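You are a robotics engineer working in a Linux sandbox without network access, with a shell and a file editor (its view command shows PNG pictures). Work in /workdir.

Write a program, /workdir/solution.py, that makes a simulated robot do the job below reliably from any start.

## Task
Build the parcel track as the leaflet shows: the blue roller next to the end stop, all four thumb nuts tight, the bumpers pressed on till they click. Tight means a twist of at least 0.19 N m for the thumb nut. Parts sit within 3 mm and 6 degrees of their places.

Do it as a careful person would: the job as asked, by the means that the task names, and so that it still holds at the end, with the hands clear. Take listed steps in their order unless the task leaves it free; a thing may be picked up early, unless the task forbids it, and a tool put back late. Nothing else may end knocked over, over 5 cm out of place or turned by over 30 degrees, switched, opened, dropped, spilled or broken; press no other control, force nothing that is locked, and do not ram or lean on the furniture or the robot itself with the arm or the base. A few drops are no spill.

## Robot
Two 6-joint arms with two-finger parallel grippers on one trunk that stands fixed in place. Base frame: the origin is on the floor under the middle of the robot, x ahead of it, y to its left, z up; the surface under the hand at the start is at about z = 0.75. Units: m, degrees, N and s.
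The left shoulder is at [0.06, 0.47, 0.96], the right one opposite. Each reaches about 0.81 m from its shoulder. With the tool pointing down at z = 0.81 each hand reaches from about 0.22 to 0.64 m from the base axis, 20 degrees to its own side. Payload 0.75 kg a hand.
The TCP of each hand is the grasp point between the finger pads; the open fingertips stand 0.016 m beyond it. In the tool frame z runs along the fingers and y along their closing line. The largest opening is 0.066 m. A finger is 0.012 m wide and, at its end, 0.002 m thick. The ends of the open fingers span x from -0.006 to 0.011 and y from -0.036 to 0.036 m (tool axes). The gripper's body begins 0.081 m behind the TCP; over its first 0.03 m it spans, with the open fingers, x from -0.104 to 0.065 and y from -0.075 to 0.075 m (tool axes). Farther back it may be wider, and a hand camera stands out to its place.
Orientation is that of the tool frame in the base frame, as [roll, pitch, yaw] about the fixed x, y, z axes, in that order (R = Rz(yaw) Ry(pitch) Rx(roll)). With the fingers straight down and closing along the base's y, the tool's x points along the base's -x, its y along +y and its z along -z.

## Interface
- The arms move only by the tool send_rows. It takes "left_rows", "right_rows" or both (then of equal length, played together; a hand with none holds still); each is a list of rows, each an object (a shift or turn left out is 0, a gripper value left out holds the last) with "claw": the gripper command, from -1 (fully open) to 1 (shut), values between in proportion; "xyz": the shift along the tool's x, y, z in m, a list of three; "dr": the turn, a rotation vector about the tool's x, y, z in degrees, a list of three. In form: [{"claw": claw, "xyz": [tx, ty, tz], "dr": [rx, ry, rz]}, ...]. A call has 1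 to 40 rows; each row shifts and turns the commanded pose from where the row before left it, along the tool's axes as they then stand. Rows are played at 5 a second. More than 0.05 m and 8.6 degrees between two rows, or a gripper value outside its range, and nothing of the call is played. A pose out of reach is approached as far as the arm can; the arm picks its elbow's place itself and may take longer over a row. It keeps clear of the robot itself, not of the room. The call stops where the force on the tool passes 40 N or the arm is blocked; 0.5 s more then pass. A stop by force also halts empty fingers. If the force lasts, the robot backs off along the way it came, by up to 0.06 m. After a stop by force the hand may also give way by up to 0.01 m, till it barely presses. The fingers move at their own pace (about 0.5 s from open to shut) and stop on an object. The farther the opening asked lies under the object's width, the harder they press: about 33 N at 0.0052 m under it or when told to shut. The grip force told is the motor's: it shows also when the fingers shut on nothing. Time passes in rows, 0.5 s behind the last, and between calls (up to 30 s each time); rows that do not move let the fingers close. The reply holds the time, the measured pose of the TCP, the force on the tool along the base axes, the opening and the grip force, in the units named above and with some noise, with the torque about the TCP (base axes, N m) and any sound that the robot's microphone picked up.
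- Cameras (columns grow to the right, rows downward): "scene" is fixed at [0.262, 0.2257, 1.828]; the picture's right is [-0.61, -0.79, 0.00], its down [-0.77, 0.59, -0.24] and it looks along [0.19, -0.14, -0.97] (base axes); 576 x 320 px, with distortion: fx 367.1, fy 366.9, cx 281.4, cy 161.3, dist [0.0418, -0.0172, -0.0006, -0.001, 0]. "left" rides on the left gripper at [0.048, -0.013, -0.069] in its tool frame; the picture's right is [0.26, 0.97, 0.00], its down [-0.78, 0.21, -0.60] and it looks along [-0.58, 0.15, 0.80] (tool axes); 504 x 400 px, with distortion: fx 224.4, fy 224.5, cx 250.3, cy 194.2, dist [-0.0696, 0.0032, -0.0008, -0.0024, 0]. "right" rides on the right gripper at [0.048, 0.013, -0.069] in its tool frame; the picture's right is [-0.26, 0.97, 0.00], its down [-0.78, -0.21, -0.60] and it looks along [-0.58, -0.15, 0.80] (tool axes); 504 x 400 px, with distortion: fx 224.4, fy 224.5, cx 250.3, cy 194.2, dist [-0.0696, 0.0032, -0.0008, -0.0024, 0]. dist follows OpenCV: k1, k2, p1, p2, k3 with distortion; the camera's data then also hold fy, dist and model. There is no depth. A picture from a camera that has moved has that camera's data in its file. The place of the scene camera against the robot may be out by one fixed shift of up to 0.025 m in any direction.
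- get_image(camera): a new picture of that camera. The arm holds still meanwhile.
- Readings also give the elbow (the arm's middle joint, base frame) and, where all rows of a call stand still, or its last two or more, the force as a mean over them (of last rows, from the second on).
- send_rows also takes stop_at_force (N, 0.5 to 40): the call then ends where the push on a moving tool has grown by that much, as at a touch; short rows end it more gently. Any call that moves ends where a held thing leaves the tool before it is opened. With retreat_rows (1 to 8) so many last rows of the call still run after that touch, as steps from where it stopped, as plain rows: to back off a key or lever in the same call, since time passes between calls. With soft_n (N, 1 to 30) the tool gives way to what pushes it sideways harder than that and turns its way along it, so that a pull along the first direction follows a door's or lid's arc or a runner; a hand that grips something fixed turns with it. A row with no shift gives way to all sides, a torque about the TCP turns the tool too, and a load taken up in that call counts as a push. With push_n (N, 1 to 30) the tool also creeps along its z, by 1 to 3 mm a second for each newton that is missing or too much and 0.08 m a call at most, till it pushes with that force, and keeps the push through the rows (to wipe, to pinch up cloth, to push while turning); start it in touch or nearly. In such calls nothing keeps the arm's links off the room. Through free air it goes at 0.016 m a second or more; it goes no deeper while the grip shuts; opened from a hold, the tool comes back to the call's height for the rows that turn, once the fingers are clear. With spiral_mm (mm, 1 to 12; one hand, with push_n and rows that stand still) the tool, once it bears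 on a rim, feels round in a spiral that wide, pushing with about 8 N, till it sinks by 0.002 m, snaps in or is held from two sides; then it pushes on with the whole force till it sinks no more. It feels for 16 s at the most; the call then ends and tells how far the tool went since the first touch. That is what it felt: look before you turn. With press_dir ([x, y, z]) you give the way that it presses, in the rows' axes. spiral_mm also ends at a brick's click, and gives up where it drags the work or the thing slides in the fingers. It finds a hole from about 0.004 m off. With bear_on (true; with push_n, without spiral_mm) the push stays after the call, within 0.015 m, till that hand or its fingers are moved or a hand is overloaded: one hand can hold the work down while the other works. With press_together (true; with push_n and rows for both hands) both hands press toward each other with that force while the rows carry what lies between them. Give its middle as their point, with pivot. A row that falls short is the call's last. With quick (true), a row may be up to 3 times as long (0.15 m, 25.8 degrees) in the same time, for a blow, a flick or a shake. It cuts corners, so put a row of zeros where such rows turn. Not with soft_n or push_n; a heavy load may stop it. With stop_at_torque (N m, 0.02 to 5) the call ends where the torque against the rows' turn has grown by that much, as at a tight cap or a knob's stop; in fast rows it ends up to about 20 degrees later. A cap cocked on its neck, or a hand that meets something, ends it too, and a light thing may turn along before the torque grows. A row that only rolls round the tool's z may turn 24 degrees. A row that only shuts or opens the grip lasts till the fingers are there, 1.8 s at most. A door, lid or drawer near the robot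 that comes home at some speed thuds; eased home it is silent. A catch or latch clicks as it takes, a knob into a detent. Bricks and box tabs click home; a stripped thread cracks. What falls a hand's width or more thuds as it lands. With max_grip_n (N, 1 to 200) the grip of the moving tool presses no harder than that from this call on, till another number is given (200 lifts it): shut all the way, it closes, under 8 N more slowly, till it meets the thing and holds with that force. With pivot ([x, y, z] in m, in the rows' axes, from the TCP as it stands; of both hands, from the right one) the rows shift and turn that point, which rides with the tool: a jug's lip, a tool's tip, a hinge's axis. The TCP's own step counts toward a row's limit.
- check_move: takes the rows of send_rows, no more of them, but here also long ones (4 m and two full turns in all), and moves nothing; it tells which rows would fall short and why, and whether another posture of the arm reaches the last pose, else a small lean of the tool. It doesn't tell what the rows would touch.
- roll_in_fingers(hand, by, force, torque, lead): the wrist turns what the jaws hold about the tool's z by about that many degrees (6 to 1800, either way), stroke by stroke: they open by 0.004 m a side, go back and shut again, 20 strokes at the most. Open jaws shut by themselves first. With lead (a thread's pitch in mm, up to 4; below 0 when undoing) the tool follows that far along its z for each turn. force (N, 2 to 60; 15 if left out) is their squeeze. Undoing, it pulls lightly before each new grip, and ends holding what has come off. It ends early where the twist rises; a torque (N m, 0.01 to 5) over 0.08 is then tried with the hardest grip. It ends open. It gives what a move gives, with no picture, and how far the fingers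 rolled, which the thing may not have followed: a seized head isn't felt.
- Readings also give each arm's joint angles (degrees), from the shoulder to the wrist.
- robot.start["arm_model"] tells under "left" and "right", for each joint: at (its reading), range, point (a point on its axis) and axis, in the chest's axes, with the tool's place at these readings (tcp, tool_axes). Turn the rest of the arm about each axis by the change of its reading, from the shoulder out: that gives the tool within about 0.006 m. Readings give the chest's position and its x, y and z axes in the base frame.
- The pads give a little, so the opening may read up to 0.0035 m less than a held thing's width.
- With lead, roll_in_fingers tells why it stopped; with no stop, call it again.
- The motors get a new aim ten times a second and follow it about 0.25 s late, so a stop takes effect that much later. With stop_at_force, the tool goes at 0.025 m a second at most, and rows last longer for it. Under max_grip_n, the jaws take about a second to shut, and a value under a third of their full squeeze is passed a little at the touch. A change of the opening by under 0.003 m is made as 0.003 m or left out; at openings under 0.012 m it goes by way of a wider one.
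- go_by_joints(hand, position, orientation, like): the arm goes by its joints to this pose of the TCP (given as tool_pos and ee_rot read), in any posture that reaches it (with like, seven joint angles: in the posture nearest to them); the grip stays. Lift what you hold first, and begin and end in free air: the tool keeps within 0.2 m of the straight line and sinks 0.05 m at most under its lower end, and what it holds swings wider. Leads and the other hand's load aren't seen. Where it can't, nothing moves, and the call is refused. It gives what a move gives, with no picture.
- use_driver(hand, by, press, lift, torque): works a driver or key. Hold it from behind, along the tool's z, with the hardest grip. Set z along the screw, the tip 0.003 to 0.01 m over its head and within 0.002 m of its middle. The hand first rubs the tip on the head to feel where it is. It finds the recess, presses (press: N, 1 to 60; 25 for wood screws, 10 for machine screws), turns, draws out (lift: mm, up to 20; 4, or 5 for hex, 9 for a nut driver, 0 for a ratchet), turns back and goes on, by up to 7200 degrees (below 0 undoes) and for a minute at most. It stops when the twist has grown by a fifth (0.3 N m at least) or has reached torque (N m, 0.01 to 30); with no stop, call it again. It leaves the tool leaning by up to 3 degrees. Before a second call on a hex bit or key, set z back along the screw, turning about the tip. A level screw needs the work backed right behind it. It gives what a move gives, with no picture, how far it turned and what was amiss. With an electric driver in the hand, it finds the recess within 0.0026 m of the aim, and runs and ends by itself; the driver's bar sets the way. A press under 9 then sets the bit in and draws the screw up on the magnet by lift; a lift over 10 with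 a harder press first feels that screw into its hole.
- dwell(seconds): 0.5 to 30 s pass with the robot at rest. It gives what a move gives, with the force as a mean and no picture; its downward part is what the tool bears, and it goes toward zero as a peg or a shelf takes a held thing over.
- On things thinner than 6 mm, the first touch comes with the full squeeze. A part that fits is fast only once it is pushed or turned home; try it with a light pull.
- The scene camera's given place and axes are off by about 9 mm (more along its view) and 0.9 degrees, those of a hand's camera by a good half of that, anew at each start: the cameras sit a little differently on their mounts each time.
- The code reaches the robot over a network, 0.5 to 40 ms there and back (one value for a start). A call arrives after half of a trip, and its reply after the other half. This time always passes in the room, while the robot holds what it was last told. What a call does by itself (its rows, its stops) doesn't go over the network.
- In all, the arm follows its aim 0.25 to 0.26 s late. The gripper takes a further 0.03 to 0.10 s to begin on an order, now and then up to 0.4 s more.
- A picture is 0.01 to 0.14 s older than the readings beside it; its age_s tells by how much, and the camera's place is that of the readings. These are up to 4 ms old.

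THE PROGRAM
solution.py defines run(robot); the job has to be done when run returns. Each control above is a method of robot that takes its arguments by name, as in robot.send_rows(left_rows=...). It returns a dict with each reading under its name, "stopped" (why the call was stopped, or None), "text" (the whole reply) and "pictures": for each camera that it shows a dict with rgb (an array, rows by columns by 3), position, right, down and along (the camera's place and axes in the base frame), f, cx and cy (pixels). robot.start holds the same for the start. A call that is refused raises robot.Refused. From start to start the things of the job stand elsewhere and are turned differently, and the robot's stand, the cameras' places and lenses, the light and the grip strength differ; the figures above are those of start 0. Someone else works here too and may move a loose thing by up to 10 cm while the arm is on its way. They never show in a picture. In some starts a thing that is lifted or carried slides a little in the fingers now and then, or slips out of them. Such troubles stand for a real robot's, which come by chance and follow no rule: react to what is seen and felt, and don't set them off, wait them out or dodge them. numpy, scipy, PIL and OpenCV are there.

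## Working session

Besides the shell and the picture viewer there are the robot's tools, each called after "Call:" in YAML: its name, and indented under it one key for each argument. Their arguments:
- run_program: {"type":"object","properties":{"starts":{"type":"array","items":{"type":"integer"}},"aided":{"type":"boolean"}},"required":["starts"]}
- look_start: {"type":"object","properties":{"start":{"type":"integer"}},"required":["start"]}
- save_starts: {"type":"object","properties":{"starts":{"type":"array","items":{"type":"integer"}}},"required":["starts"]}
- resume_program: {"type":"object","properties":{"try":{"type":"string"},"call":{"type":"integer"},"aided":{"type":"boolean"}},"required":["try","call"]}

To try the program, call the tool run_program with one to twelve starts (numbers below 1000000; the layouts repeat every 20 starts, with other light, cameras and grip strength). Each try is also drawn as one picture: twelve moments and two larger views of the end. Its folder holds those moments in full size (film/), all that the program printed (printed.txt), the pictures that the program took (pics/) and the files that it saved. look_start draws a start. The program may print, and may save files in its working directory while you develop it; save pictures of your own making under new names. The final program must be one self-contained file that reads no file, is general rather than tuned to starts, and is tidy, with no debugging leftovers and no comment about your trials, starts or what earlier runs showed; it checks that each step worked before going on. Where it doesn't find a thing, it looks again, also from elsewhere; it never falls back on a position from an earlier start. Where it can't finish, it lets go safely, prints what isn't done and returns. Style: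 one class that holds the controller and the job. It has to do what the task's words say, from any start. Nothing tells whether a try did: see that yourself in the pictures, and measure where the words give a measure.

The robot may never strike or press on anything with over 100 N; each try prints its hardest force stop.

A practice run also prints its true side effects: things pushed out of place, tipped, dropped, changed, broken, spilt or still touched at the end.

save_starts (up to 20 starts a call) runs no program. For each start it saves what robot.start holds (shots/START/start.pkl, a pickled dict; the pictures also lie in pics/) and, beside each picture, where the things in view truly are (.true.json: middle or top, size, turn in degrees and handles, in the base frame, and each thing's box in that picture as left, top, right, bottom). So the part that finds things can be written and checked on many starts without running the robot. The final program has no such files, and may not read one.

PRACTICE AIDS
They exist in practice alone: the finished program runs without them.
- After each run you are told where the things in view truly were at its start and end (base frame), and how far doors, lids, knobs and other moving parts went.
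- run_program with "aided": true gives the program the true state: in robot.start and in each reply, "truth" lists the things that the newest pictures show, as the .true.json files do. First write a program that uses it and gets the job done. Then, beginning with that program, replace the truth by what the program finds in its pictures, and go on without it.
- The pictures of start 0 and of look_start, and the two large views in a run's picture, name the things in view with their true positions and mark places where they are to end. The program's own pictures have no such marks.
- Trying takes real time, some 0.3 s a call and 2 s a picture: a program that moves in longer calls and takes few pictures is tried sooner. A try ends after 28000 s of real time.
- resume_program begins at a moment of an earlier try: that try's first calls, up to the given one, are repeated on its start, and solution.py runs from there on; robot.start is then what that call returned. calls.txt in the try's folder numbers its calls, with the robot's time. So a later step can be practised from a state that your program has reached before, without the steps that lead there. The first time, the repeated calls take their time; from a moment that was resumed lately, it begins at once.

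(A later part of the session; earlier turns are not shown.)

```bash
cd /workdir && cat src/b_arm.py src/e_core.py
```

```text
# ---------------------------------------------------------------- arm

HANDS = ("left", "right")
SIDE = {"left": 1, "right": -1}
SENSE = {"left": np.array([-1, 1, 1, -1, 1, -1]), "right": np.ones(6)}
UPPER_ARM, FOREARM, WRIST = np.array([0.05955, 0, 0.3]), 0.3, 0.1998
REACH, STRAIGHTEST, STRAIGHT = 0.6015, np.radians(25.2), 11.2
TRUNK_FRONT, TRUNK_TOP = 0.179, 0.84
DOWN, FINGERTIP = np.diag([-1.0, 1.0, -1.0]), np.array([(-0.0022, 0, 0.016), (0.0071, 0, 0.016)])
JOINT_RANGE = np.radians([[-100, -60, 14, -150, 6, -168], [100, 68, 160, 150, 120, 168]])
STIFFNESS = np.array([100, 265, 227, 20, 40, 15.0])
DEAD_ZONE = np.radians([0.03, 0.03, 0.05, 0.1, 0.07, 0.15])


def other(hand):
    return HANDS[hand == HANDS[0]]


def shoulder(hand):
    return pose((0.06, 0.47 * SIDE[hand], 0.96))


def claw_for(opening):
    return float(np.clip(1 - opening / 0.033, -1, 1))


def about_y(angle):
    c, s = np.cos(angle), np.sin(angle)
    return np.array([[c, 0, s], [0, 1, 0], [-s, 0, c]])


def about_z(angle):
    c, s = np.cos(angle), np.sin(angle)
    return np.array([[c, -s, 0], [s, c, 0], [0, 0, 1]])


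def chain(q):
    """The tool's pose from the shoulder, and the twist that each joint gives it."""
    upper = about_z(q[0]) @ about_y(q[1])
    fore = upper @ about_y(q[2]) @ about_z(q[3])
    tool = fore @ about_y(q[4]) @ about_z(q[5])
    elbow = upper @ UPPER_ARM
    wrist = elbow + FOREARM * fore[:, 2]
    tip = wrist + WRIST * tool[:, 2]
    axes = np.array([EZ, upper[:, 1], upper[:, 1], fore[:, 2], fore[:, 1], tool[:, 2]])
    levers = np.array([tip, tip, tip - elbow, tip - wrist, tip - wrist, tip - wrist])
    return pose(tip, tool), np.vstack([np.cross(axes, levers).T, axes.T])


def joints_for(T):
    """Joint angles for a tool pose given from the shoulder, elbow up; None where it is out of reach."""
    w = T[:3, 3] - WRIST * T[:3, 2]
    upper, crook = np.linalg.norm(UPPER_ARM), np.arctan2(UPPER_ARM[0], UPPER_ARM[2])
    cosine = (w @ w - upper ** 2 - FOREARM ** 2) / (2 * upper * FOREARM)
    if w @ w > REACH ** 2 or cosine < -1:
        return None
    bend = np.arccos(cosine)
    waist = np.arctan2(w[1], w[0])
    lift = np.arctan2(np.hypot(w[0], w[1]), w[2]) - np.arctan2(FOREARM * np.sin(bend), upper + FOREARM * cosine)
    M = (about_z(waist) @ about_y(lift + bend)).T @ T[:3, :3]
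    return np.array([waist, lift - crook, bend + crook, np.arctan2(M[1, 2], M[0, 2]),
                     np.arccos(np.clip(M[2, 2], -1, 1)), np.arctan2(M[2, 1], -M[2, 0])])


def friction_band(q):
    """How far each joint rests from its command after it has risen (first row) and fallen (second row)."""
    load = -chain(q)[1][2]
    return np.radians([(-0.11, -0.4, -0.3, -0.15, -0.13, -0.12) + load * (0, 1.45, 1.5, 4.5, 1.5, 0),
                       (0.14, 0.15, 0.0, 0.08, 0.12, 0.1) + load * (0, 3.5, 2.6, 4.5, 1.5, 0)])


def finger(side, opening):
    """One finger in the tool's frame; only the sharp outline near its tip counts as edges."""
    def placed(mm):
        return np.array(mm, float) / 1000 * (1, side, 1) + (0, side * opening / 2, 0)

    heel, toe, back = (-2.2, 0, 16), (7.1, 0, 16), (7.1, 3.1, 16)
    wedge = polyhedron(placed([heel, toe, back, (-2.2, 2, 16), (-25.5, 6.35, -50), (-25.5, 18, -50),
                               (15.65, 20.3, -25), (15.65, 5, -25), (12, 7, -50), (12, 24, -50)]), "robot", edges=False)
    lines = [placed(line) for line in ((heel, (-16.2, 3.8, -23.6)), (heel, toe), (back, (13.9, 16.9, -16.8)))]
    wedge["points"] = np.vstack([np.linspace(a, b, n)[1:-1] for (a, b), n in zip(lines, (42, 14, 42))])
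    wedge["tangents"] = np.vstack([[unit(b - a)] * n for (a, b), n in zip(lines, (40, 12, 40))])
    section = ((15.65, -25), (21.5, -42), (24, -50), (21, -58), (12, -85), (-24, -85), (-28, -58), (-25.5, -50))
    root = polyhedron(placed([(x, y, z) for x, z in section for y in (2 - z / 11, 20.3 if z > -30 else 27)]),
                      "robot", edges=False)
    return [wedge, root]


def palm(hand):
    """Finger rail, motor housing, the block on its back, and the hand camera on its bracket, in the tool's frame."""
    y = -13 * SIDE[hand]
    spans = [((-32, 28), (-75, 75), (-115, -81)), ((-36, 32), (-40, 40), (-200, -115)),
             ((-104, -36), (-27, 27), (-135, -81)), ((26, 52), (y - 6, y + 6), (-94, -78))]
    R = turn(EZ, -15 * SIDE[hand]) @ turn(EY, -37)
    camera = (48, y, -69) + np.array(list(itertools.product((-9, 9), (-9, 9), (-18, -0.5)))) @ R.T
    return ([box(*(np.array(span) / 1000), "robot", edges=False) for span in spans]
            + [polyhedron(camera / 1000, "robot", edges=False)])


FINGER_SKIN, PALM_SKIN = skin(finger(1, 0), 0.0035), {hand: skin(palm(hand), 0.008) for hand in HANDS}


# ---------------------------------------------------------------- controller and job

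SLACK = np.radians([0.1, 0.15, 0.2, 0.35, 0.3, 0.35])
SLIP, SLIDE = spread((5, 0.5, 4), (1, 8, 1)), spread((4, 0.5, 4), (0.5, 2, 0.5))
SHOVE, ASKEW, SIZE_DOUBT = spread((6, 6, 0.2), (0.2, 0.2, 5)), spread((3, 3, 7), 3), 0.02
LINE_OF_SIGHT = unit((-0.3, 0, 1))
CELL, MARGINS = 0.0015, (0.0015, 0.003, 0.006, 0.012)
MAP_CORNER, MAP_SHAPE = np.array([0.0, -0.75]), (680, 1000)


class ParcelTrack:
    """Builds the parcel track.

    One Kalman filter holds the errors of both arms and of all cameras together with the poses of the frame and
    the parts; every picture is matched against the parts' edges and refines it. The arms are driven joint by
    joint with their friction allowed for. A step that fails raises RuntimeError."""

    def __init__(self, robot):
        self.robot = robot
        self.bodies, self.cov = {}, np.zeros((0, 0))
        self.q, self.aim, self.command, self.opening, self.claw, self.mount = {}, {}, {}, {}, {}, {}
        self.bias = {hand: np.zeros((2, 6)) for hand in HANDS}
        self.held, self.adrift = dict.fromkeys(HANDS), dict.fromkeys(HANDS, False)
        self.heard, self.mirages, self.frame_seen = "", [], False
        self.read(robot.start)
        for hand in HANDS:
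            given = make_view(robot.start["pictures"][hand])["given"]
            self.mount[hand] = inverse(self.reading(robot.start, hand)) @ given
            self.add(hand + " base", None, shoulder(hand), spread(2, 0.3))
            self.add(hand, hand + " base", None, np.diag(np.r_[np.radians([1.5, 1.5, 1.5, 3, 2, 3.5]), SLACK] ** 2), offset=np.zeros(12))
            self.add(hand + " camera", hand, self.mount[hand], spread(4.5, 0.4))
            self.claw[hand] = -1.0
        self.add("scene camera", None, make_view(robot.start["pictures"]["scene"])["given"], spread(12, 0.8))
        self.add("frame", None, pose((0.55, 0, RAIL_TOP)), np.zeros((6, 6)), solids=frame_solids())
        self.add("bench", None, self.where("frame"), np.zeros((6, 6)), solids=bench_solids())

    # ------------------------------------------------------------ where things are

    def add(self, name, parent, T, cov, **more):
        span = slice(len(self.cov), len(self.cov) + len(cov))
        self.cov = block_diag(self.cov, cov)
        self.bodies[name] = dict(parent=parent, pose=T, span=span, **more)

    def put(self, name, parent, T, mm, degrees, axes=np.eye(3)):
        """Forget what was known of a part; it is now at T on parent, give or take so much along the axes."""
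        body, P = self.bodies[name], self.where(parent)
        cov = spread(mm, degrees, P[:3, :3].T @ axes)
        spins = KINDS[body["kind"]]["spins"] if "kind" in body else None
        if spins is not None:
            axis = P[:3, :3].T @ T[:3, :3] @ spins
            keep = block_diag(np.eye(3), np.eye(3) - np.outer(axis, axis))
            cov = keep @ cov @ keep
        self.cov[body["span"]] = self.cov[:, body["span"]] = 0
        self.cov[body["span"], body["span"]] = cov
        body.update(parent=parent, pose=inverse(P) @ T)

    def locate(self, name):
        """A body's pose in the room, and how the filter's errors move it."""
        if name is None:
            return np.eye(4), np.zeros((6, len(self.cov)))
        body = self.bodies[name]
        P, G = self.locate(body["parent"])
        local, own = body["pose"], np.eye(6)
        if name in HANDS:
            local, J = chain(self.q[name] + self.offset(name))
            own = np.hstack([J, J])
        T = P @ local
        G = lever(T[:3, 3] - P[:3, 3]) @ G
        G[:, body["span"]] += block_diag(P[:3, :3], P[:3, :3]) @ own
        return T, G

    def where(self, name):
        return self.locate(name)[0]

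    def offset(self, hand):
        return self.bodies[hand]["offset"].reshape(2, 6).sum(0)

    def tool_at(self, hand, q):
        return self.bodies[hand + " base"]["pose"] @ chain(q + self.offset(hand))[0]

    def solve(self, hand, T):
        """The joint readings at which the tool truly is at T, or None."""
        q = joints_for(inverse(self.bodies[hand + " base"]["pose"]) @ T)
        if q is not None:
            q = q - self.offset(hand)
            if (q > JOINT_RANGE[0]).all() and (q < JOINT_RANGE[1]).all():
                return q

    def reach(self, hand, T, slack=0.004):
        """The joint readings for T or, where that is just out of reach, for a pose a little nearer."""
        inward = unit((shoulder(hand)[:3, 3] - T[:3, 3] + WRIST * T[:3, 2]) * (1, 1, 0))
        for shift in np.linspace(0, slack, 26):
            q = self.solve(hand, pose(shift * inward) @ T)
            if q is not None:
                return q
        raise RuntimeError(f"the {hand} arm cannot reach there")

    def parts(self, *kinds):
        return [name for name, body in self.bodies.items()
                if body.get("kind") in (kinds or KINDS) and not body.get("lost")]

    def round(self, name):
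        return KINDS[self.bodies[name]["kind"]]["spins"] is EZ

    def ends(self, name):
        """The two points of a part, in its own axes, at which it meets the frame."""
        return np.outer((-1, 1), EX) * min(STUD_Y, KINDS[self.bodies[name]["kind"]]["size"][0] / 2)

    def things(self, without=()):
        names = [name for name in ["frame"] + self.parts() if name not in without]
        return [(self.bodies[name]["solids"], self.where(name)) for name in names]

    def gripper(self, hand):
        return finger(1, self.opening[hand]) + finger(-1, self.opening[hand]) + palm(hand)

    def jostle(self):
        """The frame stands loose, so that work on it may have moved it a little."""
        span = self.bodies["frame"]["span"]
        self.cov[span, span] += spread((0.4, 0.4, 0), (0, 0, 0.12))

    # ------------------------------------------------------------ seeing

    def picture(self, eye):
        """A new picture, with a mask over what the grippers hide."""
        view = make_view(self.robot.get_image(camera=eye)["pictures"][eye])
        if eye in HANDS:
            self.follow(eye, self.q[eye], view["given"] @ inverse(self.mount[eye]))
        view.update(name=eye + " camera", grippers=[(self.gripper(hand), self.where(hand)) for hand in HANDS])
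        view["blind"] = view["robot"] = silhouette(view, self.where(view["name"]), view["grippers"], 4)
        return view

    def setting(self, view, name):
        """All else that may show around a body in a picture."""
        view["blind"] = view["robot"] * (self.bodies[name]["parent"] not in HANDS)
        return self.things([name]) + [(self.bodies["bench"]["solids"], self.where("bench"))] + view["grippers"]

    def measure(self, view, name, least=0.4, doubt=None, solids=None, others=None):
        """Match a body's edges in a picture and let the filter learn from it; tells the share that matched.

        doubt is the covariance of a slip or shove, which is believed only where it explains more edges."""
        (camera, Gc), (T, Gt), body = self.locate(view["name"]), self.locate(name), self.bodies[name]
        H, span = Gt - lever(T[:3, 3] - camera[:3, 3]) @ Gc, body["span"]
        prior = H @ self.cov @ H.T + spread(0.15, 0.05)
        targets, others, shifted = [(solids or body["solids"], T)], others or self.setting(view, name), False
        fit = align(view, camera, targets, others, T[:3, 3], prior)
        if doubt is not None:
            wide = prior + H[:, span] @ doubt @ H[:, span].T
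            rival = align(view, camera, targets, others, T[:3, 3], wide)
            shifted = rival["share"] > fit["share"] + 0.12 and rival["count"] > fit["count"] + 6
            fit, prior = (rival, wide) if shifted else (fit, prior)
        view.update(fit=fit, shifted=shifted)
        if fit["share"] < least or fit["count"] < 14:
            return 0.0
        if shifted:
            self.cov[span, span] += doubt
        ray = fit["middle"] - camera[:3, 3]
        self.learn(H, prior, fit, np.r_[ray, 0, 0, 0] * SIZE_DOUBT * ("kind" in body))
        return fit["share"]

    def learn(self, H, prior, fit, unsure):
        """Update the filter from a fit that may be off by some multiple of the twist unsure."""
        information, sureness = fit["information"], np.linalg.inv(prior)
        evidence = (sureness + information) @ fit["twist"]
        discount = np.eye(6) - np.outer(information @ unsure, unsure) / (1 + unsure @ information @ unsure)
        after = np.linalg.inv(sureness + discount @ information)
        gain = self.cov @ H.T @ sureness
        self.cov -= gain @ (prior - after) @ gain.T
        self.cov = (self.cov + self.cov.T) / 2
        change = gain @ after @ discount @ evidence
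        for body in self.bodies.values():
            if "offset" in body:
                body["offset"] += change[body["span"]]
            else:
                body["pose"] = motion(change[body["span"]], body["pose"][:3, 3]) @ body["pose"]

    def trace(self, view, name):
        """Look for a long part's ends all along its line, and take it to be there if they show clearly better."""
        body, camera, others = self.bodies[name], self.where(view["name"]), self.setting(view, name)
        best, first = (0.0, 0.0), view["fit"]
        for shift in np.arange(-9, 10) * 0.012:
            T = self.where(name) @ pose(shift * EX)
            fit = align(view, camera, [(body["solids"], T)], others, T[:3, 3], spread((5, 1, 1), 0.4, T[:3, :3]), 200)
            if (fit["share"] > max(0.45, first["share"] + 0.1) and fit["ends"] > max(0.35, first["ends"] + 0.2)
                    and fit["count"] > 1.1 * first["count"] + 4):
                best = max(best, (fit["share"] + fit["ends"], shift + fit["twist"][:3] @ T[:3, 0]))
        if abs(best[1]) > 0.004:
            body["pose"] = body["pose"] @ pose(best[1] * EX)
            self.cov[body["span"], body["span"]] += spread((5, 0, 0), 0, body["pose"][:3, :3])
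            return self.measure(view, name)

    def look(self, eye, name, wary=True):
        """Take a picture and measure the frame and a part in it; tells how well the part matched."""
        view = self.picture(eye)
        self.measure(view, "frame")
        self.frame_seen |= view["fit"]["share"] > 0.33
        doubt = SHOVE if name not in self.held.values() else SLIDE if self.round(name) else SLIP
        share = self.measure(view, name, doubt=doubt if wary else None)
        if wary and self.held[eye] != name and not self.round(name) and view["fit"]["ends"] < 0.4:
            share = self.trace(view, name) or share
            share = share if view["fit"]["ends"] > 0.2 else min(share, 0.45)
        return share

    # ------------------------------------------------------------ moving

    @staticmethod
    def reading(reply, hand):
        return pose(reply[hand + "_tool_pos"],
                    Rotation.from_euler("xyz", reply[hand + "_ee_rot"], degrees=True).as_matrix())

    def follow(self, hand, q, T):
        """Take over joint readings, sharpened by the finer reading T of the tool's pose."""
        tool, J = chain(q)
        weight = np.array([1 / 0.00012] * 3 + [1 / 0.0007] * 3)
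        miss = difference(inverse(shoulder(hand)) @ T, tool)
        q = q + np.linalg.lstsq(np.vstack([J * weight[:, None], np.eye(6) / 0.0007]),
                                np.r_[miss * weight, np.zeros(6)], rcond=None)[0]
        if hand in self.bodies:
            body = self.bodies[hand]
            slack = slice(body["span"].start + 6, body["span"].stop)
            fade = np.exp(-np.linalg.norm(q - self.q[hand]) / np.radians(40))
            body["offset"][6:] *= fade
            self.cov[slack] *= fade
            self.cov[:, slack] *= fade
            self.cov[slack, slack] += (1 - fade ** 2) * np.diag(SLACK ** 2)
        self.q[hand] = q

    def read(self, reply):
        for hand in HANDS:
            q = np.radians(np.delete(reply[hand + "_joint angles"], 2)) * SENSE[hand]
            self.follow(hand, q, self.reading(reply, hand))
            self.opening[hand] = reply[hand + "_opening"]
        self.last = reply
        self.heard += "".join(line for line in reply["text"].lower().splitlines() if "heard" in line)

    def band(self, hand, q):
        return friction_band(q) + self.bias[hand]

    def jump(self, hand, q):
        """Go by joints, which also tells anew what the arm is commanded to."""
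        aim = q - self.band(hand, q).mean(0)
        T = shoulder(hand) @ chain(aim)[0]
        self.read(self.robot.go_by_joints(
            hand=hand, position=T[:3, 3].tolist(), like=np.insert(np.degrees(aim) * SENSE[hand], 2, 0).tolist(),
            orientation=Rotation.from_matrix(T[:3, :3]).as_euler("xyz", degrees=True).tolist()))
        self.believe(hand, aim)
        self.adrift[hand] = False

    def believe(self, hand, aim):
        self.aim[hand], self.command[hand] = aim, chain(aim)[0]

    def send(self, hand, aims, claws=None, free=True):
        """Play joint commands as rows, one or more for each, rounded as the robot rounds them.

        Being stopped is a failure only where the way should have been free."""
        rows, aim, T = [], self.aim[hand], self.command[hand]
        for goal, claw in zip(aims, claws or [None] * len(aims)):
            goal = np.r_[goal[:2], max(goal[2], STRAIGHTEST), goal[3:]]
            whole = difference(chain(goal)[0], chain(aim)[0])
            n = int(max(np.linalg.norm(whole[:3]) / 0.044, np.linalg.norm(whole[3:]) / 0.14)) + 1
            self.claw[hand] = float(self.claw[hand] if claw is None else claw)
            for aim in np.linspace(aim, goal, n + 1)[1:]:
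                step = inverse(T) @ chain(aim)[0] if np.abs(whole).max() > 1e-9 else np.eye(4)
                xyz, dr = np.round(step[:3, 3], 4), np.round(np.degrees(rotvec(step[:3, :3])), 2)
                T = T @ motion(np.r_[xyz, np.radians(dr)])
                rows.append(dict(xyz=xyz.tolist(), dr=dr.tolist(), claw=self.claw[hand]))
        for first in range(0, len(rows), 40):
            self.read(self.robot.send_rows(**{hand + "_rows": rows[first:first + 40]}))
            self.adrift[hand] |= bool(self.last["stopped"]) or "out of reach" in self.last["text"]
            if self.last["stopped"]:
                self.believe(hand, self.q[hand])
                if free:
                    raise RuntimeError(f"the {hand} arm was stopped: {self.last['stopped']}")
                return
        self.aim[hand], self.command[hand] = aim, T

    def lead(self, hand, path, start=None, aim=None):
        """Commands that drag the joints along a path against their friction, and the way each moved last."""
        at = self.q[hand] if start is None else start
        aim, way, aims = self.aim[hand] if aim is None else aim, np.zeros(6), []
        for q in path:
            moves = np.abs(q - at) > DEAD_ZONE
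            turned = np.where(moves, np.sign(q - at), way)
            low, high = self.band(hand, q)
            lag = np.where(turned > 0, low, high)
            ready = np.where(turned != way, at - lag, aim)
            if len(path) > 1 and not aims and np.abs(ready - aim).max() > 0.004:
                aims.append(ready)
            at, way = np.where(moves, q, at), turned
            aim = np.where(way != 0, at - lag, aim)
            aims.append(aim)
        return aims, way

    def drive(self, hand, path, free=True, claw=None, pause=0):
        """Follow a path of joint readings, after so many rows' pause for the fingers. In free air, the miss tells
        the joints' friction or, once the robot has cut a command short, what the arm is commanded to."""
        aims, way = self.lead(hand, path)
        aims = [self.aim[hand]] * pause + aims + aims[-1:]
        self.send(hand, aims, [claw] * len(aims), free)
        miss = (self.q[hand] - path[-1]) * (way != 0)
        if free and self.adrift[hand]:
            self.believe(hand, self.aim[hand] + 0.8 * miss)
        elif free and np.degrees(path[-1][2]) > STRAIGHT + 22:
            self.bias[hand] += np.clip(miss, -0.009, 0.009) * np.where(way > 0, [[0.3], [0.12]], [[0.12], [0.3]])
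            self.bias[hand] = np.clip(self.bias[hand], -0.03, 0.03)

    def line(self, hand, A, B, step):
        """Joint readings along the straight way from pose A to pose B."""
        twist = difference(B, A)
        n = int(max(np.linalg.norm(twist[:3]), 0.2 * np.linalg.norm(twist[3:])) / step) + 1
        path = [self.solve(hand, motion(twist * s, A[:3, 3]) @ A) for s in np.arange(1, n) / n]
        return [q for q in path if q is not None] + [self.reach(hand, B)]

    def glide(self, hand, T, step=0.008, free=True, claw=None):
        self.drive(hand, self.line(hand, self.where(hand), T, step), free, claw)

    def miss(self, hand, T):
        """How far the fingers, or the ends of what they hold, are from where they would be with the tool at T."""
        points, name = 0.03 * np.array([EX, -EX, EY, -EY]), self.held[hand]
        if name:
            points = carry(self.bodies[name]["pose"], self.ends(name))
        return np.linalg.norm((carry(T, points) - carry(self.where(hand), points)) * (1, 1, 0.3), axis=1).max()

    def settle(self, hand, T, tolerance=0.0012, tries=5):
        """Correct the tool's pose till it is at T."""
        for _ in range(tries):
            if self.miss(hand, T) > tolerance:
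                self.glide(hand, T, 0.005)

    def press(self, hand, newtons):
        """Bear down on what the hand is blocked by, and ease what it feels of a sideways push."""
        felt = np.r_[self.last[hand + "_contact_force"], self.last[hand + "_torque"]]
        excess = (felt - np.r_[newtons * EZ, 0, 0, 0]) * (0.6, 0.6, 1, 0.3, 0.3, 0.3)
        aims = list(self.aim[hand] + np.outer((0.35, 0.7, 1, 1), chain(self.q[hand])[1].T @ excess / STIFFNESS))
        self.send(hand, aims, free=False)

    def relax(self, hand):
        """Stop bearing on anything, without moving."""
        self.send(hand, [self.q[hand] - self.band(hand, self.q[hand]).mean(0)] * 2, free=False)

    def comes_up(self, hand):
        """Whether the hand, with what it holds, follows a light pull upward."""
        low = self.where(hand)[2, 3]
        self.glide(hand, raised(self.where(hand), 0.005), 0.003, free=False)
        return self.where(hand)[2, 3] > low + 0.002

    def jaws(self, hand, opening):
        self.send(hand, [self.aim[hand]] * 3, [claw_for(opening)] * 3)

    # ------------------------------------------------------------ keeping clear

    def relief(self, without=()):
        """Height maps of all that stands on the bench, grown by each of the margins."""
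        without = [*without, *self.held.values()]
        behind = MAP_CORNER[0] + CELL * np.arange(MAP_SHAPE[0]) - self.where("bench")[0, 3]
        profile = np.interp(behind, [0.121, 0.122, 0.151, 0.153, 0.175, 0.28], [0, 0.027, 0.027, 0.105, 0.105, 0.4])
        heights = np.repeat(MAT_TOP + profile[:, None], MAP_SHAPE[1], 1).astype(np.float32)
        for solids, T in self.things(without):
            for solid in solids:
                cells = (carry(T, solid["hull"])[:, :2] - MAP_CORNER) / CELL
                (i, j), (k, m) = np.clip([cells.min(0), cells.max(0) + 2], 0, MAP_SHAPE).astype(int)
                spots = np.moveaxis(np.mgrid[i:k, j:m], 0, -1).reshape(-1, 2) * CELL + MAP_CORNER
                eye = np.r_[T[:2, 3], 100.0]
                rays = np.c_[spots - eye[:2], np.full(len(spots), RAIL_TOP - 100)] / (100 - RAIL_TOP)
                tops = 100 - cast([([solid], T)], eye, rays)[0].reshape(k - i, m - j)
                heights[i:k, j:m] = np.maximum(heights[i:k, j:m], tops)
        return np.stack([cv2.dilate(heights, disc(round(margin / CELL))) + margin for margin in MARGINS], -1)

    @staticmethod
    def intrusion(relief, points):
        """How deep the points reach into each margin."""
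        i, j = np.clip(np.round((points[:, :2] - MAP_CORNER) / CELL).astype(int), 0, np.subtract(MAP_SHAPE, 1)).T
        return np.maximum(relief[i, j] - points[:, 2:], 0).max(0)

    @staticmethod
    def fingers_skin(opening):
        one = FINGER_SKIN + (0, opening / 2, 0)
        return np.vstack([one, one * (1, -1, 1)])

    def effort(self, hand, T, relief=None, opening=0.066):
        """How awkward a tool pose is: stretched arm, strained wrist, tight space. Infinite where it won't do."""
        q = self.solve(hand, T)
        if q is None:
            return np.inf
        bend, roll, pitch, twist = np.degrees(q[2:]) - (STRAIGHT, 0, 0, 0)
        if bend < 19.5 or pitch < 12 or abs(twist) > 160 or abs(roll) > 135:
            return np.inf
        cost = (max(0, 45 - bend) / 18) ** 2 + (max(0, 28 - bend) / 2.5) ** 2
        cost += (max(0, 40 - pitch) / 15) ** 2 + (twist / 140) ** 6 + (roll / 110) ** 4
        if T[0, 3] < TRUNK_FRONT + 0.16:
            points = carry(shoulder(hand) @ chain(q)[0], np.vstack([PALM_SKIN[hand], self.fingers_skin(opening)[::9]]))
            clearance = np.maximum(points[:, 0] - TRUNK_FRONT, points[:, 2] - TRUNK_TOP).min()
            cost += (max(0, 0.02 - clearance) / 0.008) ** 2 if clearance > -0.005 else np.inf
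        if relief is not None:
            tips = self.intrusion(relief, carry(T, self.fingers_skin(opening)))
            body = self.intrusion(relief, carry(T, PALM_SKIN[hand]))
            if tips[0] > 0.0005 or body[1] > 0:
                return np.inf
            cost += np.minimum(tips / 0.003, 1) @ (0, 2, 0.4, 0) + np.minimum(body / 0.005, 1) @ (0, 0, 3, 1)
        return cost

    def travel(self, hand, T, claw=None):
        """Take the tool to T over everything in between, no higher than need be."""
        goal, start, relief, name = self.reach(hand, T, 0.01), self.where(hand), self.relief(), self.held[hand]
        cloud = [self.fingers_skin(self.opening[hand])[::2], PALM_SKIN[hand]]
        if name:
            cloud.append(carry(self.bodies[name]["pose"], skin(self.bodies[name]["solids"], 0.005)))
        elif claw is not None:
            cloud.append(self.fingers_skin(0.033 * (1 - claw))[::2])
        cloud = np.vstack(cloud)

        def sweep(a, b):
            poses = [self.tool_at(hand, q) for q in np.linspace(a, b, 7)]
            size = sum(max(np.linalg.norm(d[:3]) / 0.03, np.linalg.norm(d[3:]) / 0.1)
                       for d in map(difference, poses[1:], poses))
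            n = int(1.15 * size) + 2
            return [a + (b - a) * (s - np.sin(2 * np.pi * s) / 12) for s in np.arange(1, n + 1) / n]

        for height in min(start[2, 3], T[2, 3]) + np.arange(0, 0.3, 0.012):
            first, second = (self.reach(hand, raised(A, max(0, height - A[2, 3])), 0.1) for A in (start, T))
            depth = np.array([self.intrusion(relief, carry(self.tool_at(hand, q), cloud))
                              for q in np.linspace(first, second, 2 * len(sweep(first, second)) + 1)])
            short = np.abs(second - first).max() < 0.12
            if not depth[:, 2 if short else 3].any():
                corners = [self.q[hand], first, second, goal]
                legs = [sweep(a, b) for a, b in zip(corners, corners[1:]) if np.abs(b - a).max() > 0.002]
                path = [q for leg in legs for q in leg + leg[-1:]] + [goal]
                return self.drive(hand, path, claw=claw)
        raise RuntimeError(f"the {hand} arm finds no free way")

    def home(self, hand):
        return pose((0.3, 0.56 * SIDE[hand], 0.95), turn(EZ, 15 * SIDE[hand]) @ DOWN)

    def at_home(self, hand):
        return np.linalg.norm(self.where(hand)[:3, 3] - self.home(hand)[:3, 3]) < 0.05

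    def park(self, hand):
        if not self.at_home(hand):
            self.travel(hand, self.home(hand))
        if self.adrift[hand]:
            self.jump(hand, self.solve(hand, self.home(hand)))
```

```bash
cd /workdir && cat src/f_job.py
```

```text
    # ------------------------------------------------------------ finding things

    def find_fingers(self, hand):
        """Find out how the hand camera sits against the fingers."""
        for attempt, opening in enumerate((0.066, 0.04, 0.066, 0.05, 0.066, 0.04)):
            if attempt in (2, 4):
                self.jump(hand, self.solve(hand, self.home(hand) @ pose(rotation=turn(EY, -12 * attempt))))
            self.jaws(hand, opening)
            view = self.picture(hand)
            view["blind"] = 0 * view["robot"]
            backdrop = [([box((-9, 9), (-9, 9), (0.3, 0.4), "table", edges=False)], self.where(hand))]
            tips = [finger(side, self.opening[hand])[0] for side in (1, -1)]
            share = self.measure(view, hand, 0.75, solids=tips, others=backdrop)
            if share and attempt % 2:
                return self.jaws(hand, 0.066)
        raise RuntimeError(f"the {hand} camera does not show its fingers")

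    def gaze(self, hand, target, distance, heading, pitch):
        """The tool pose from which the hand camera looks at a point past the fingertips."""
        R = turn(EZ, heading) @ turn(EY, -pitch) @ DOWN
        return pose(target - R @ (self.mount[hand][:3, 3] + distance * LINE_OF_SIGHT), R)

    def find_frame(self):
        """Find the frame from above or, failing that, with a hand camera."""
        frame = self.bodies["frame"]
        for eye in ("scene", "scene", "left", "right"):
            if eye in HANDS:
                self.jump(eye, self.solve(eye, pose((0.36, 0.1 * SIDE[eye], 1.05), DOWN)))
            view = self.picture(eye)
            camera, region, found = self.where(view["name"]), ((0.35, 0.75), (-0.25, 0.25)), False
            for _, T in search(view, camera, frame["solids"], RAIL_TOP, region, range(-15, 16, 3), 0.004)[:3]:
                if not found:
                    self.put("frame", None, T, (15, 15, 0.2), (0.05, 0.05, 1.5))
                    if not self.parts():
                        self.bodies["bench"]["pose"] = T
                    found = self.measure(view, "frame", 0.4)
            if eye in HANDS:
                self.jump(eye, self.solve(eye, self.home(eye)))
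            if found:
                return
        raise RuntimeError("the frame is nowhere to be seen")

    def face(self, hand, target, distance, axis=EZ, without=(), dip=0.65):
        """Point the hand camera at something, across a level axis if one is given, from where the arm is at ease
        and clear of the other hand. Tells the pose taken, which differs from those without, or None."""
        relief, tool, gripper = self.relief(), self.where(other(hand)), self.gripper(other(hand))
        cloud, options = np.vstack([self.fingers_skin(0.066)[::6], PALM_SKIN[hand][::2]]), []
        for more, heading, pitch in itertools.product(np.arange(5) * 0.03, range(-120, 121, 12), range(0, 61, 10)):
            T = self.gaze(hand, target, distance + more, heading, pitch)
            ray = T[:3, :3] @ LINE_OF_SIGHT
            if SIDE[hand] * ray[1] < 0.2 and all(ray @ U[:3, :3] @ LINE_OF_SIGHT < 0.9 for U in without):
                cost = 30 * more + 9 * (ray[:2] @ axis[:2]) ** 2 + 25 * (ray[2] + dip) ** 2
                options.append((cost + self.effort(hand, T), T))
        for cost, T in sorted(options, key=cheapest):
            if np.isfinite(cost) and self.effort(hand, T, relief) < self.effort(hand, T) + 0.5:
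                way = [self.tool_at(hand, q) for q in np.linspace(self.solve(hand, T), self.q[hand], 8)[:5]]
                if all(gap(gripper, carry(inverse(raised(tool, height)) @ U, cloud)) > 0.03
                       for U in way for height in (0, -0.04, 0.02)):
                    self.travel(hand, T, claw=-1)
                    return T

    def missing(self, *kinds):
        """Those of the kinds of which some parts are unaccounted for."""
        return [kind for kind in kinds or KINDS if len(self.parts(kind)) < KINDS[kind]["count"]]

    def spot(self, view, region=MAT):
        """Enter the missing parts that show in a picture, within a region of the bench."""
        from_above, bench = view["name"] == "scene camera", self.where("bench")
        xs, ys = bench[:2, 3:] + np.clip(region, *np.add(MAT, (0.005, -0.005)).T[..., None])
        cuts = np.linspace(*ys, 5 if from_above else 3)
        for kind in self.missing():
            shape, camera, tries = KINDS[kind], self.where(view["name"]), 0
            view["blind"] = view["robot"] | silhouette(view, camera, self.things(), 1)
            yaws = [0] if shape["spins"] is EZ else range(0, 180, 5 if kind == "guide" else 10)
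            hits = [hit for strip in zip(cuts, cuts[1:])
                    for hit in search(view, camera, shape["solids"], MAT_TOP + shape["size"][2] / 2, (xs, strip), yaws,
                                      0.0025, bench, (0.08, 0.25, 1) if kind == "steel" else (1, 1, 1))]
            for score, T in sorted(hits, key=cheapest, reverse=True):
                if score < shape["score"] - 0.03 * (not from_above) or tries > 10 or not self.missing(kind):
                    break
                refuted = any(k == kind and np.linalg.norm(T[:3, 3] - at) < 0.015 for k, at in self.mirages)
                if (from_above and refuted) or self.taken(kind, T):
                    continue
                name, tries = self.enter(kind, T), tries + 1
                if kind != "steel" or not from_above:
                    least = 0.45 if from_above or kind == "steel" else 0.55
                    sure = self.measure(view, name, least) or (from_above and score > 0.9)
                    self.bodies[name]["lost"] = not sure or self.taken(kind, self.where(name), name)

    def seek(self, *kinds, dip=0.92):
        """Look for missing parts all over the mat with the hand cameras."""
        for y, x in itertools.product((0.33, 0.11, -0.33, -0.11), (-0.17, 0.02)):
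            if self.missing(*kinds):
                hand, target = HANDS[y < 0], carry(self.where("bench"), (x, y, MAT_TOP - RAIL_TOP))
                self.park(other(hand))
                if self.face(hand, target, 0.26, dip=dip) is not None:
                    view = self.picture(hand)
                    self.measure(view, "frame")
                    self.spot(view, np.add.outer((x, y), (-0.14, 0.14)))

    def survey(self):
        """Find the frame and the parts on the mat anew, from above; what doesn't show stays where it was last seen."""
        for hand in HANDS:
            self.park(hand)
        known = []
        for name in self.loose():
            if self.bodies[name]["parent"] is None:
                known.append((self.bodies[name]["kind"], self.where(name)))
                self.bodies[name]["lost"] = True
        view = self.picture("scene")
        if not self.measure(view, "frame", 0.3, SHOVE):
            self.find_frame()
        self.spot(view)
        for kind, T in known:
            if self.missing(kind) and not self.taken(kind, T):
                self.enter(kind, T)

    def taken(self, kind, T, itself=None):
        """Whether a part at T would lie where something else is known to be."""
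        spine = carry(T, np.outer(np.linspace(-0.4, 0.4, 9), EX) * KINDS[kind]["size"][0])
        for name in ["frame"] + [name for name in self.parts() if name != itself]:
            size = (0.168, 0.4) if name == "frame" else KINDS[self.bodies[name]["kind"]]["size"][:2]
            offsets = carry(inverse(level(self.where(name), "frame")), spine)[:, :2]
            if (np.abs(offsets) < np.array(size) / 2 + 0.006).all(1).any():
                return True
        return False

    def enter(self, kind, T):
        name = next((name for name, body in self.bodies.items() if body.get("kind") == kind and body["lost"]),
                    f"{kind} {len(self.parts(kind)) + 1}")
        if name not in self.bodies:
            self.add(name, None, T, np.zeros((6, 6)), kind=kind, solids=KINDS[kind]["solids"])
        self.bodies[name].update(lost=False, fitted=False)
        self.put(name, None, T, (4.5, 4.5, 0.3), (0.3, 0.3, 4))
        return name

    def learn_arm(self, hand):
        """Look at the frame from several sides, which tells the arm's errors."""
        F, side, seen = self.where("frame"), SIDE[hand], 0
        for x, y, distance, heading, pitch in ((-0.03, 0.03, 0.3, -15, 10), (-0.04, 0.08, 0.2, -55, 5),
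                                               (-0.02, 0.1, 0.18, 10, 35), (-0.04, 0.02, 0.17, -45, 40),
                                               (-0.06, 0.13, 0.16, -95, 25)):
            T = self.gaze(hand, carry(F, (x, side * y, 0)), distance, side * heading, pitch)
            while self.effort(hand, T) > 3 and T[0, 3] > 0.2:
                T = pose((-0.015, 0.008 * side, 0)) @ T
            if self.solve(hand, T) is not None:
                self.travel(hand, T)
                view = self.picture(hand)
                seen += bool(self.measure(view, "frame", 0.45))
        if seen < 2:
            raise RuntimeError(f"the {hand} camera cannot make out the frame")

    def prepare(self):
        for hand in HANDS:
            self.jump(hand, self.solve(hand, self.home(hand)))
        for hand in HANDS:
            self.find_fingers(hand)
        self.find_frame()
        for hand in HANDS[::-1]:
            self.learn_arm(hand)
            self.park(hand)
        self.bodies["bench"]["pose"] = self.where("frame")
        self.spot(self.picture("scene"))
        self.seek()

    # ------------------------------------------------------------ picking and placing

    def grasps(self, kind, passing=False, roll=0):
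        """Grasps to choose from, the easiest first; for passing a part on, only such as leave room on it."""
        offsets = dict(stop=(0, 0.025, 0.05), guide=(0, 0.025, 0.045, 0.065), nut=(0,), bumper=(0,)).get(
            kind, (0, 0.012, 0.024, 0.036))
        rises = dict(steel=(0, 0.003), blue=(0, 0.003), nut=(0, 0.003, 0.006)).get(kind, (0,))
        leans = [*range(0, 45, 5), *np.arange(45, 59, 2.5)] if KINDS[kind]["spins"] is EZ else range(0, 51, 10)
        options = [((lean / 35) ** 2 + (offset / 0.03) ** 2 + rise / 0.003,
                    raised(grasp(kind, lean, -offset - (kind == "nut") * rise / 3, r), rise))
                   for lean in leans for offset in offsets for rise in rises for r in {roll, -roll}
                   if not passing or (lean >= 20 and offset >= offsets[2])]
        return sorted(options, key=cheapest)

    def room(self, kind, G=np.eye(4)):
        """The opening with which the fingers come to a part and leave it."""
        return self.width(kind, G) + (0.008 if KINDS[kind]["spins"] is EX else 0.011)

    @staticmethod
    def width(kind, G):
        """How wide a part is between the fingers of a grasp."""
        size = KINDS[kind]["size"]
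        return size[1] if KINDS[kind]["spins"] is not None else size[1] * abs(G[1, 1]) + size[2] * abs(G[2, 1])

    def stance(self, hand, kind, T, G, relief):
        """The least awkward way for a hand with grasp G to have a part at T: its effort, and the part's pose."""
        options, opening = [], self.room(kind, G)
        for S in variants(kind):
            cost = self.effort(hand, T @ S @ G, None, opening) + (np.arccos(np.clip(S[2, 2], -1, 1)) / 0.4) ** 2
            if np.isfinite(cost) and self.solve(hand, T @ S @ raised(G, 0.035)) is not None:
                options.append((cost, T @ S))
        best = (np.inf, None)
        for cost, U in sorted(options, key=cheapest):
            if cost < best[0]:
                cost += self.effort(hand, U @ G, relief, opening) - self.effort(hand, U @ G, None, opening)
                best = min(best, (cost, U), key=cheapest)
        return best

    def plan(self, hand, name, places, **which):
        """The best grasp for having a part at all of these places: its effort, itself, and the part's first pose."""
        kind, relief, best = self.bodies[name]["kind"], self.relief([name]), (np.inf, None, None)
        for cost, G in self.grasps(kind, **which):
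            for T in places[::-1]:
                if cost < best[0]:
                    more, U = self.stance(hand, kind, T, G, relief)
                    cost += more
            if cost < best[0]:
                best = (cost, G, U)
        return best

    def lying(self, name):
        return level(self.where(name), self.bodies[name]["kind"])

    def axis(self, name):
        """The direction of a long part's length, or of a round part's bore."""
        return self.where(name)[:3, 2 if KINDS[self.bodies[name]["kind"]]["spins"] is EZ else 0]

    def holds(self, hand, name):
        width = self.width(self.bodies[name]["kind"], inverse(self.where(name)) @ self.where(hand))
        return width - 0.0045 < self.opening[hand] < width + 0.003

    def grip(self, hand, name, G, back):
        """From a look at a part, close in on it along back and take it with grasp G."""
        opening = self.room(self.bodies[name]["kind"], G)
        self.glide(hand, self.where(name) @ pose(0.022 * back) @ G, claw=claw_for(opening))
        self.settle(hand, self.where(name) @ pose(0.022 * back) @ G, 0.0015)
        self.glide(hand, self.where(name) @ G, 0.005)
        self.settle(hand, self.where(name) @ G, 0.0012, 3)
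        self.jaws(hand, 0)
        if not self.holds(hand, name):
            if self.opening[hand] < 0.002 and self.bodies[name]["parent"] is None:
                self.mirages.append((self.bodies[name]["kind"], self.where(name)[:3, 3]))
            self.jaws(hand, opening)
            self.glide(hand, self.where(name) @ pose(0.035 * back) @ G)
            raise RuntimeError(f"the grip on {name} failed")

    def seize(self, hand, name, G, U):
        """Go to a part that is at U, look at it, from the side too if it shows badly, and shut the fingers on it."""
        body, poses = self.bodies[name], []
        body["pose"] = inverse(self.where(body["parent"])) @ U
        self.travel(hand, U @ raised(G, 0.035), claw=-1)
        seen = self.look(hand, name)
        while seen < 0.5 and len(poses) < 2:
            T = self.face(hand, self.where(name)[:3, 3], 0.16, self.axis(name), poses)
            if T is None:
                break
            poses.append(T)
            seen = max(seen, self.look(hand, name))
        if not seen:
            body["lost"] = True
            self.mirages.append((body["kind"], U[:3, 3]))
            raise RuntimeError(f"{name} is not where it was")
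        if self.miss(hand, self.where(name) @ raised(G, 0.035)) > 0.012:
            self.travel(hand, self.where(name) @ raised(G, 0.035))
            self.look(hand, name)
        self.grip(hand, name, G, EZ)

    def pick(self, hand, name, G, U):
        if self.bodies[name]["parent"] is None:
            self.bodies[name]["rest"] = U
        self.seize(hand, name, G, U)
        self.attach(hand, name)
        self.glide(hand, raised(self.where(hand), 0.03))

    def meeting(self, giver, name, grip, G):
        """Where a long part can pass from grasp grip to the other hand's grasp G: the effort, the part's pose,
        and the turn between the two hands' ideas of its axes."""
        kind, relief, best = self.bodies[name]["kind"], self.relief([name]), (np.inf, None, None)
        facing = turn(EZ, 180 * (G[0, 3] * grip[0, 3] > 0))
        cloud = np.vstack([self.fingers_skin(0.066), self.fingers_skin(self.room(kind, G)), PALM_SKIN[other(giver)]])
        gripper = finger(1, self.width(kind, grip)) + finger(-1, self.width(kind, grip)) + palm(giver)
        spins = []
        for spin in range(-80, 81, 10) if KINDS[kind]["spins"] is EX else [0]:
            S = pose(rotation=facing @ turn(EX, spin))
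            clearance = min(gap(gripper, carry(inverse(grip) @ S @ G @ pose((0, 0, -back)), cloud))
                            for back in (0, 0.02, 0.04))
            spins += [(max(0, 0.025 - clearance) / 0.005, S)] * int(clearance > 0.008)
        surface = skin(KINDS[kind]["solids"], 0.008)
        for yaw, y, height, x, roll in itertools.product((0, -20, 20), (0, -0.07, 0.07), (0.05, 0.07, 0.09),
                                                         (0.13, 0.17, 0.22), range(-50, 51, 10)):
            R = turn(EZ, yaw + 90 * SIDE[giver] * np.sign(grip[0, 3])) @ turn(EX, roll)
            H = pose((self.where("frame")[0, 3] - x, y, MAT_TOP + height), R)
            base = 15 * height + abs(yaw) / 30 + abs(y) * 7 + 3 * (H @ grip)[2, 1] ** 2
            if base < best[0] and not self.intrusion(relief, carry(H, surface)).any():
                base += self.effort(giver, H @ grip, relief, 0.05)
                for cost, S in spins:
                    cost += base + 3 * (H @ S @ G)[2, 1] ** 2
                    if cost < best[0]:
                        best = min(best, (cost + self.effort(other(giver), H @ S @ G, relief, 0.05), H, S),
                                   key=cheapest)
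        return best

    def hand_over(self, giver, taker, name, G):
        """Pass a long part from hand to hand, low over the mat; G is the taker's grasp."""
        body = self.bodies[name]
        grip = inverse(body["pose"])
        cost, H, S = self.meeting(giver, name, grip, G)
        if H is None:
            raise RuntimeError(f"the hands cannot meet to pass {name} on")
        self.travel(giver, H @ grip)
        self.look(giver, name)
        body["pose"] = body["pose"] @ S
        hover = self.where(name) @ G @ pose((0, 0, -0.04))
        self.travel(taker, pose((0, 0.07 * SIDE[taker], 0)) @ hover, claw=-1)
        self.glide(taker, hover, 0.015)
        if not self.look(taker, name):
            self.glide(taker, pose((0, 0.07 * SIDE[taker], 0)) @ hover, 0.015)
            raise RuntimeError(f"{name} does not show in the other hand")
        self.grip(taker, name, G, -G[:3, 2])
        self.jaws(giver, self.opening[giver] + 0.018)
        self.held[giver] = None
        self.attach(taker, name)
        self.glide(giver, self.where(giver) @ pose((0, 0, -0.035)))
        self.glide(giver, pose((0, 0.07 * SIDE[giver], 0.01)) @ self.where(giver), 0.02)
        self.park(giver)

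    def fetch(self, name, goal, hands=HANDS):
        """Get a part into a hand that can bring it to the goal, and tell which that is."""
        kind, here = self.bodies[name]["kind"], self.lying(name)
        direct = {hand: self.plan(hand, name, [here, goal]) for hand in hands}
        hand = min(hands, key=lambda h: direct[h][0])
        ways = [(direct[hand][0], hand, None)]
        if direct[hand][0] > 4 and KINDS[kind]["spins"] is not EZ:
            for giver, taker in (HANDS, HANDS[::-1]):
                first = self.plan(giver, name, [here], passing=True)
                for roll in (0, 43) if kind == "guide" and first[1] is not None else (0,):
                    second = self.plan(taker, name, [goal], passing=True, roll=roll)
                    cost = first[0] / 2 + second[0] + roll / 15
                    if cost < min(ways, key=cheapest)[0]:
                        cost += self.meeting(giver, name, first[1], second[1])[0] / 3
                        ways.append((cost, taker, (giver, first, second)))
        cost, hand, passing = min(ways, key=cheapest)
        if not np.isfinite(cost):
            raise RuntimeError(f"neither hand can bring {name} to its place")
        picker, first = passing[:2] if passing else (hand, direct[hand])
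        self.park(other(picker))
        self.pick(picker, name, *first[1:])
        if passing:
            self.hand_over(picker, hand, name, passing[2][1])
        return hand

    def attach(self, hand, name):
        """The fingers have shut on a part, which centres it and squares it to them."""
        tool = self.where(hand)
        local = inverse(tool) @ self.where(name)
        along = self.axis(name) @ tool[:3, :3]
        square = Rotation.align_vectors([along * (1, 0, 1)], [along])[0].as_matrix()
        local = pose(local[:3, 3] * (1, 0, 1), square @ local[:3, :3])
        self.put(name, hand, tool @ local, (1.2, 0.4, 1.2), (0.8, 2, 0.8), tool[:3, :3])
        self.held[hand] = name

    def release(self, hand, name, parent, T):
        """Let go of a part that is to come to rest at T, and draw back."""
        kind, G = self.bodies[name]["kind"], inverse(self.bodies[name]["pose"])
        up = unit(np.cross(self.where(name)[:3, 0], self.where(hand)[:3, 1])) if KINDS[kind]["spins"] is not EZ else EZ
        self.relax(hand)
        self.jaws(hand, self.room(kind, G))
        self.held[hand] = None
        self.put(name, parent, T, 1.5, 1.2)
        self.glide(hand, pose(0.035 * up * np.sign(up[2])) @ self.where(hand), 0.006)

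    def line_up(self, hand, name, seat, entry, U=None):
        """Bring a held part just over its seat; returns the tool's pose for a shift of the part from that seat.

        The other hand's camera comes to watch a long part from the side."""
        body = self.bodies[name]
        for relief in (self.relief(), self.relief() - 0.004, None):
            if U is None:
                U = self.stance(hand, body["kind"], self.where("frame") @ seat, inverse(body["pose"]), relief)[1]
        if U is None:
            raise RuntimeError(f"the {hand} hand cannot bring {name} to its place")
        turned = inverse(self.where("frame")) @ U

        def over(height, aside=(0, 0)):
            return self.where("frame") @ pose((*aside, height)) @ turned @ inverse(body["pose"])

        self.travel(hand, over(entry + 0.016))
        if KINDS[body["kind"]]["spins"] is not EZ:
            self.face(other(hand), self.landmark(other(hand), name, seat), 0.17, self.axis(name))
        self.frame_seen = False
        for attempt in range(3):
            self.watch(hand, name)
            if self.miss(hand, over(entry + 0.006)) < 0.002:
                break
            if not attempt:
                self.settle(hand, over(entry + 0.013), 0.003, 1)
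            self.glide(hand, over(entry + 0.006), 0.005)
            self.settle(hand, over(entry + 0.006))
        if not self.frame_seen:
            raise RuntimeError("the frame is not where it was")
        return over

    def landmark(self, hand, name, seat):
        """The point to look at when a part goes into its seat: its middle or, of a guide, the hand's own end."""
        own_end = SIDE[hand] * STUD_Y * (self.bodies[name]["kind"] == "guide")
        return carry(self.where("frame"), seat[:3, 3] + (0, own_end, 0.01))

    def watch(self, hand, name, touched=False):
        """Look how a held part sits in the fingers and over the frame; a touch may have turned it in them."""
        if not self.holds(hand, name):
            raise RuntimeError(f"{name} has slipped out of the {hand} hand")
        body, attended = self.bodies[name], not self.at_home(other(hand))
        if touched or attended:
            swing = lever(body["pose"][:3, 3] - (0, 0, 0.011))
            play = spread((1, 0, 0.7) if attended else (0.3, 0, 0.3), (0, 2 if touched else 1, 0))
            self.cov[body["span"], body["span"]] += swing @ play @ swing.T
        from_aside = attended and self.look(other(hand), name)
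        self.look(hand, name, wary=not from_aside)

    def ends_over(self, name, seat):
        """Where a part's two ends are from the middle of its seat, in the frame's axes."""
        return carry(inverse(self.where("frame")) @ self.where(name), self.ends(name)) - seat[:3, 3]

    def height_over(self, name, seat):
        return self.ends_over(name, seat)[:, 2].max()

    def lower(self, hand, name, seat, over, height, aside):
        """Whether a held part goes down to a height over its seat."""
        self.glide(hand, over(height - 0.0045, aside), 0.004, free=False)
        self.watch(hand, name, touched=True)
        return self.height_over(name, seat) < height

    def thread(self, hand, name, seat, entry, heights):
        """Lower a held part into its seat by stages. Where it lands on the rim, lift it and try a little aside;
        a part that spans the rails also gives way to the rail on which one end has caught."""
        over, shift = self.line_up(hand, name, seat, entry), 0.0
        body = self.bodies[name]
        spans, lie = body["kind"] in ("steel", "blue", "stop"), self.axis(name) @ self.where(hand)[:3, :3]
        for attempt in range(14):
            aside = beside(attempt) * (0.3 if spans else 1, 1) + (shift, 0)
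            self.settle(hand, over(entry + 0.004, aside), 0.001)
            if all(self.lower(hand, name, seat, over, height, aside * (height == heights[0])) for height in heights):
                return
            low, high = sorted(self.ends_over(name, seat), key=lambda end: end[2])
            if spans and high[2] > low[2] + 0.003:
                shift = np.clip(shift - 0.0011 * np.sign(high[0]), -0.003, 0.003)
            self.glide(hand, raised(self.where(hand), entry + 0.004 - (low[2] + high[2]) / 2), 0.005, free=False)
            if self.axis(name) @ self.where(hand)[:3, :3] @ lie < np.cos(np.radians(20)):
                raise RuntimeError(f"{name} has turned in the fingers")
            self.glide(hand, over(entry + 0.008), 0.005)
            self.watch(hand, name, touched=True)
        raise RuntimeError(f"{name} does not go into its place")

    def sits(self, name, seat):
        """Whether both ends of a part are at their places in a seat."""
        ends = carry(inverse(seat) @ inverse(self.where("frame")) @ self.where(name), self.ends(name))
        if KINDS[self.bodies[name]["kind"]]["spins"] is EZ:
            return np.linalg.norm(ends.mean(0)) < 0.004
        return (np.abs(np.abs(ends) - np.abs(self.ends(name))) < (0.004, 0.003, 0.0027)).all()

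    def confirm(self, hand, name, seat):
        """See that a part sits in its seat, if need be from other sides too."""
        poses, seated = [], self.where("frame") @ seat
        for attempt in range(3):
            if attempt:
                self.park(other(hand))
                T = self.face(hand, self.landmark(hand, name, seat), 0.15, self.axis(name), poses)
                poses += [] if T is None else [T]
            view = self.picture(hand if self.at_home(other(hand)) else other(hand))
            self.measure(view, "frame")
            self.put(name, "frame", self.where("frame") @ seat, 1.0, 0.6)
            if self.measure(view, name, 0.4, ASKEW):
                seated = self.where(name)
                if self.sits(name, seat):
                    self.put(name, "frame", self.where("frame") @ seat, 1.0, 0.6)
                    self.bodies[name]["fitted"] = True
                    return
        self.put(name, "frame", seated, 3, 2)
        raise RuntimeError(f"{name} does not sit in its place")

    def free_spots(self, name, relief):
        """Where a part can be laid down: where it came from or, but for the end stop, on the mat before the frame."""
        body = self.bodies[name]
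        shape, spots = KINDS[body["kind"]], [body["rest"]] if "rest" in body else []
        if body["kind"] == "stop":
            return spots
        half = shape["size"][2] / 2
        footprint = skin(shape["solids"], 0.005) * (1, 1, 0) + (0, 0, 0.0125 - half)
        spots += [self.where("bench") @ pose((x, y, MAT_TOP - RAIL_TOP + half), turn(EZ, 90))
                  for x in np.arange(-0.131, -0.22, -0.021) for y in np.arange(-0.24, 0.25, 0.04)]
        return [T for T in spots if not self.intrusion(relief, carry(T, footprint)).any()]

    def set_down(self, hand, name, next_grasp=None):
        """Lay a held part on a free spot, which suits the (hand, grasp) that is to take it next. Where its grasp
        won't do for that, it falls the last millimetres, or lands on one end and swings level in the fingers."""
        body, relief, best = self.bodies[name], self.relief(), (np.inf, None, None)
        kind, spots = body["kind"], self.free_spots(name, relief)
        tilts = [] if self.round(name) else [(0.002, tilt) for tilt in (-12, 12, -24, 24, -36, 36)]
        for drop, tilt in [(0, 0), (0.006, 0), *tilts, (0.012, 0), (0.02, 0)]:
            swing = motion(np.r_[0, 0, 0, np.radians(tilt) * EY], (0, 0, 0.011))
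            for T in spots:
                cost, U = self.stance(hand, kind, raised(T, drop), inverse(body["pose"]) @ swing, relief)
                if next_grasp and cost < best[0]:
                    cost += min(99, self.stance(next_grasp[0], kind, T, next_grasp[1], relief)[0])
                best = min(best, (cost, U, T), key=cheapest)
            if best[1] is not None:
                break
        _, U, T = best
        if U is None:
            raise RuntimeError(f"there is no room to put {name} down")
        above = 0.03 + 0.7 * KINDS[kind]["size"][0] * np.sin(np.radians(abs(tilt)))
        self.travel(hand, raised(U, above) @ inverse(body["pose"]) @ swing)
        for attempt in range(8):
            self.watch(hand, name, touched=bool(attempt))
            low = pose((*3 * beside(attempt), -0.002)) @ U @ inverse(body["pose"]) @ swing
            self.settle(hand, raised(low, above), 0.002, 2)
            self.glide(hand, low, 0.004, free=False)
            if self.where(hand)[2, 3] < low[2, 3] + 0.007 or tilt or attempt == 7:
                break
            self.glide(hand, raised(low, above), 0.006)
        body["pose"] = inverse(swing) @ body["pose"]
        self.release(hand, name, None, pose(np.r_[self.where(name)[:2, 3], T[2, 3]], U[:3, :3]))
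        self.look(hand, name)
```

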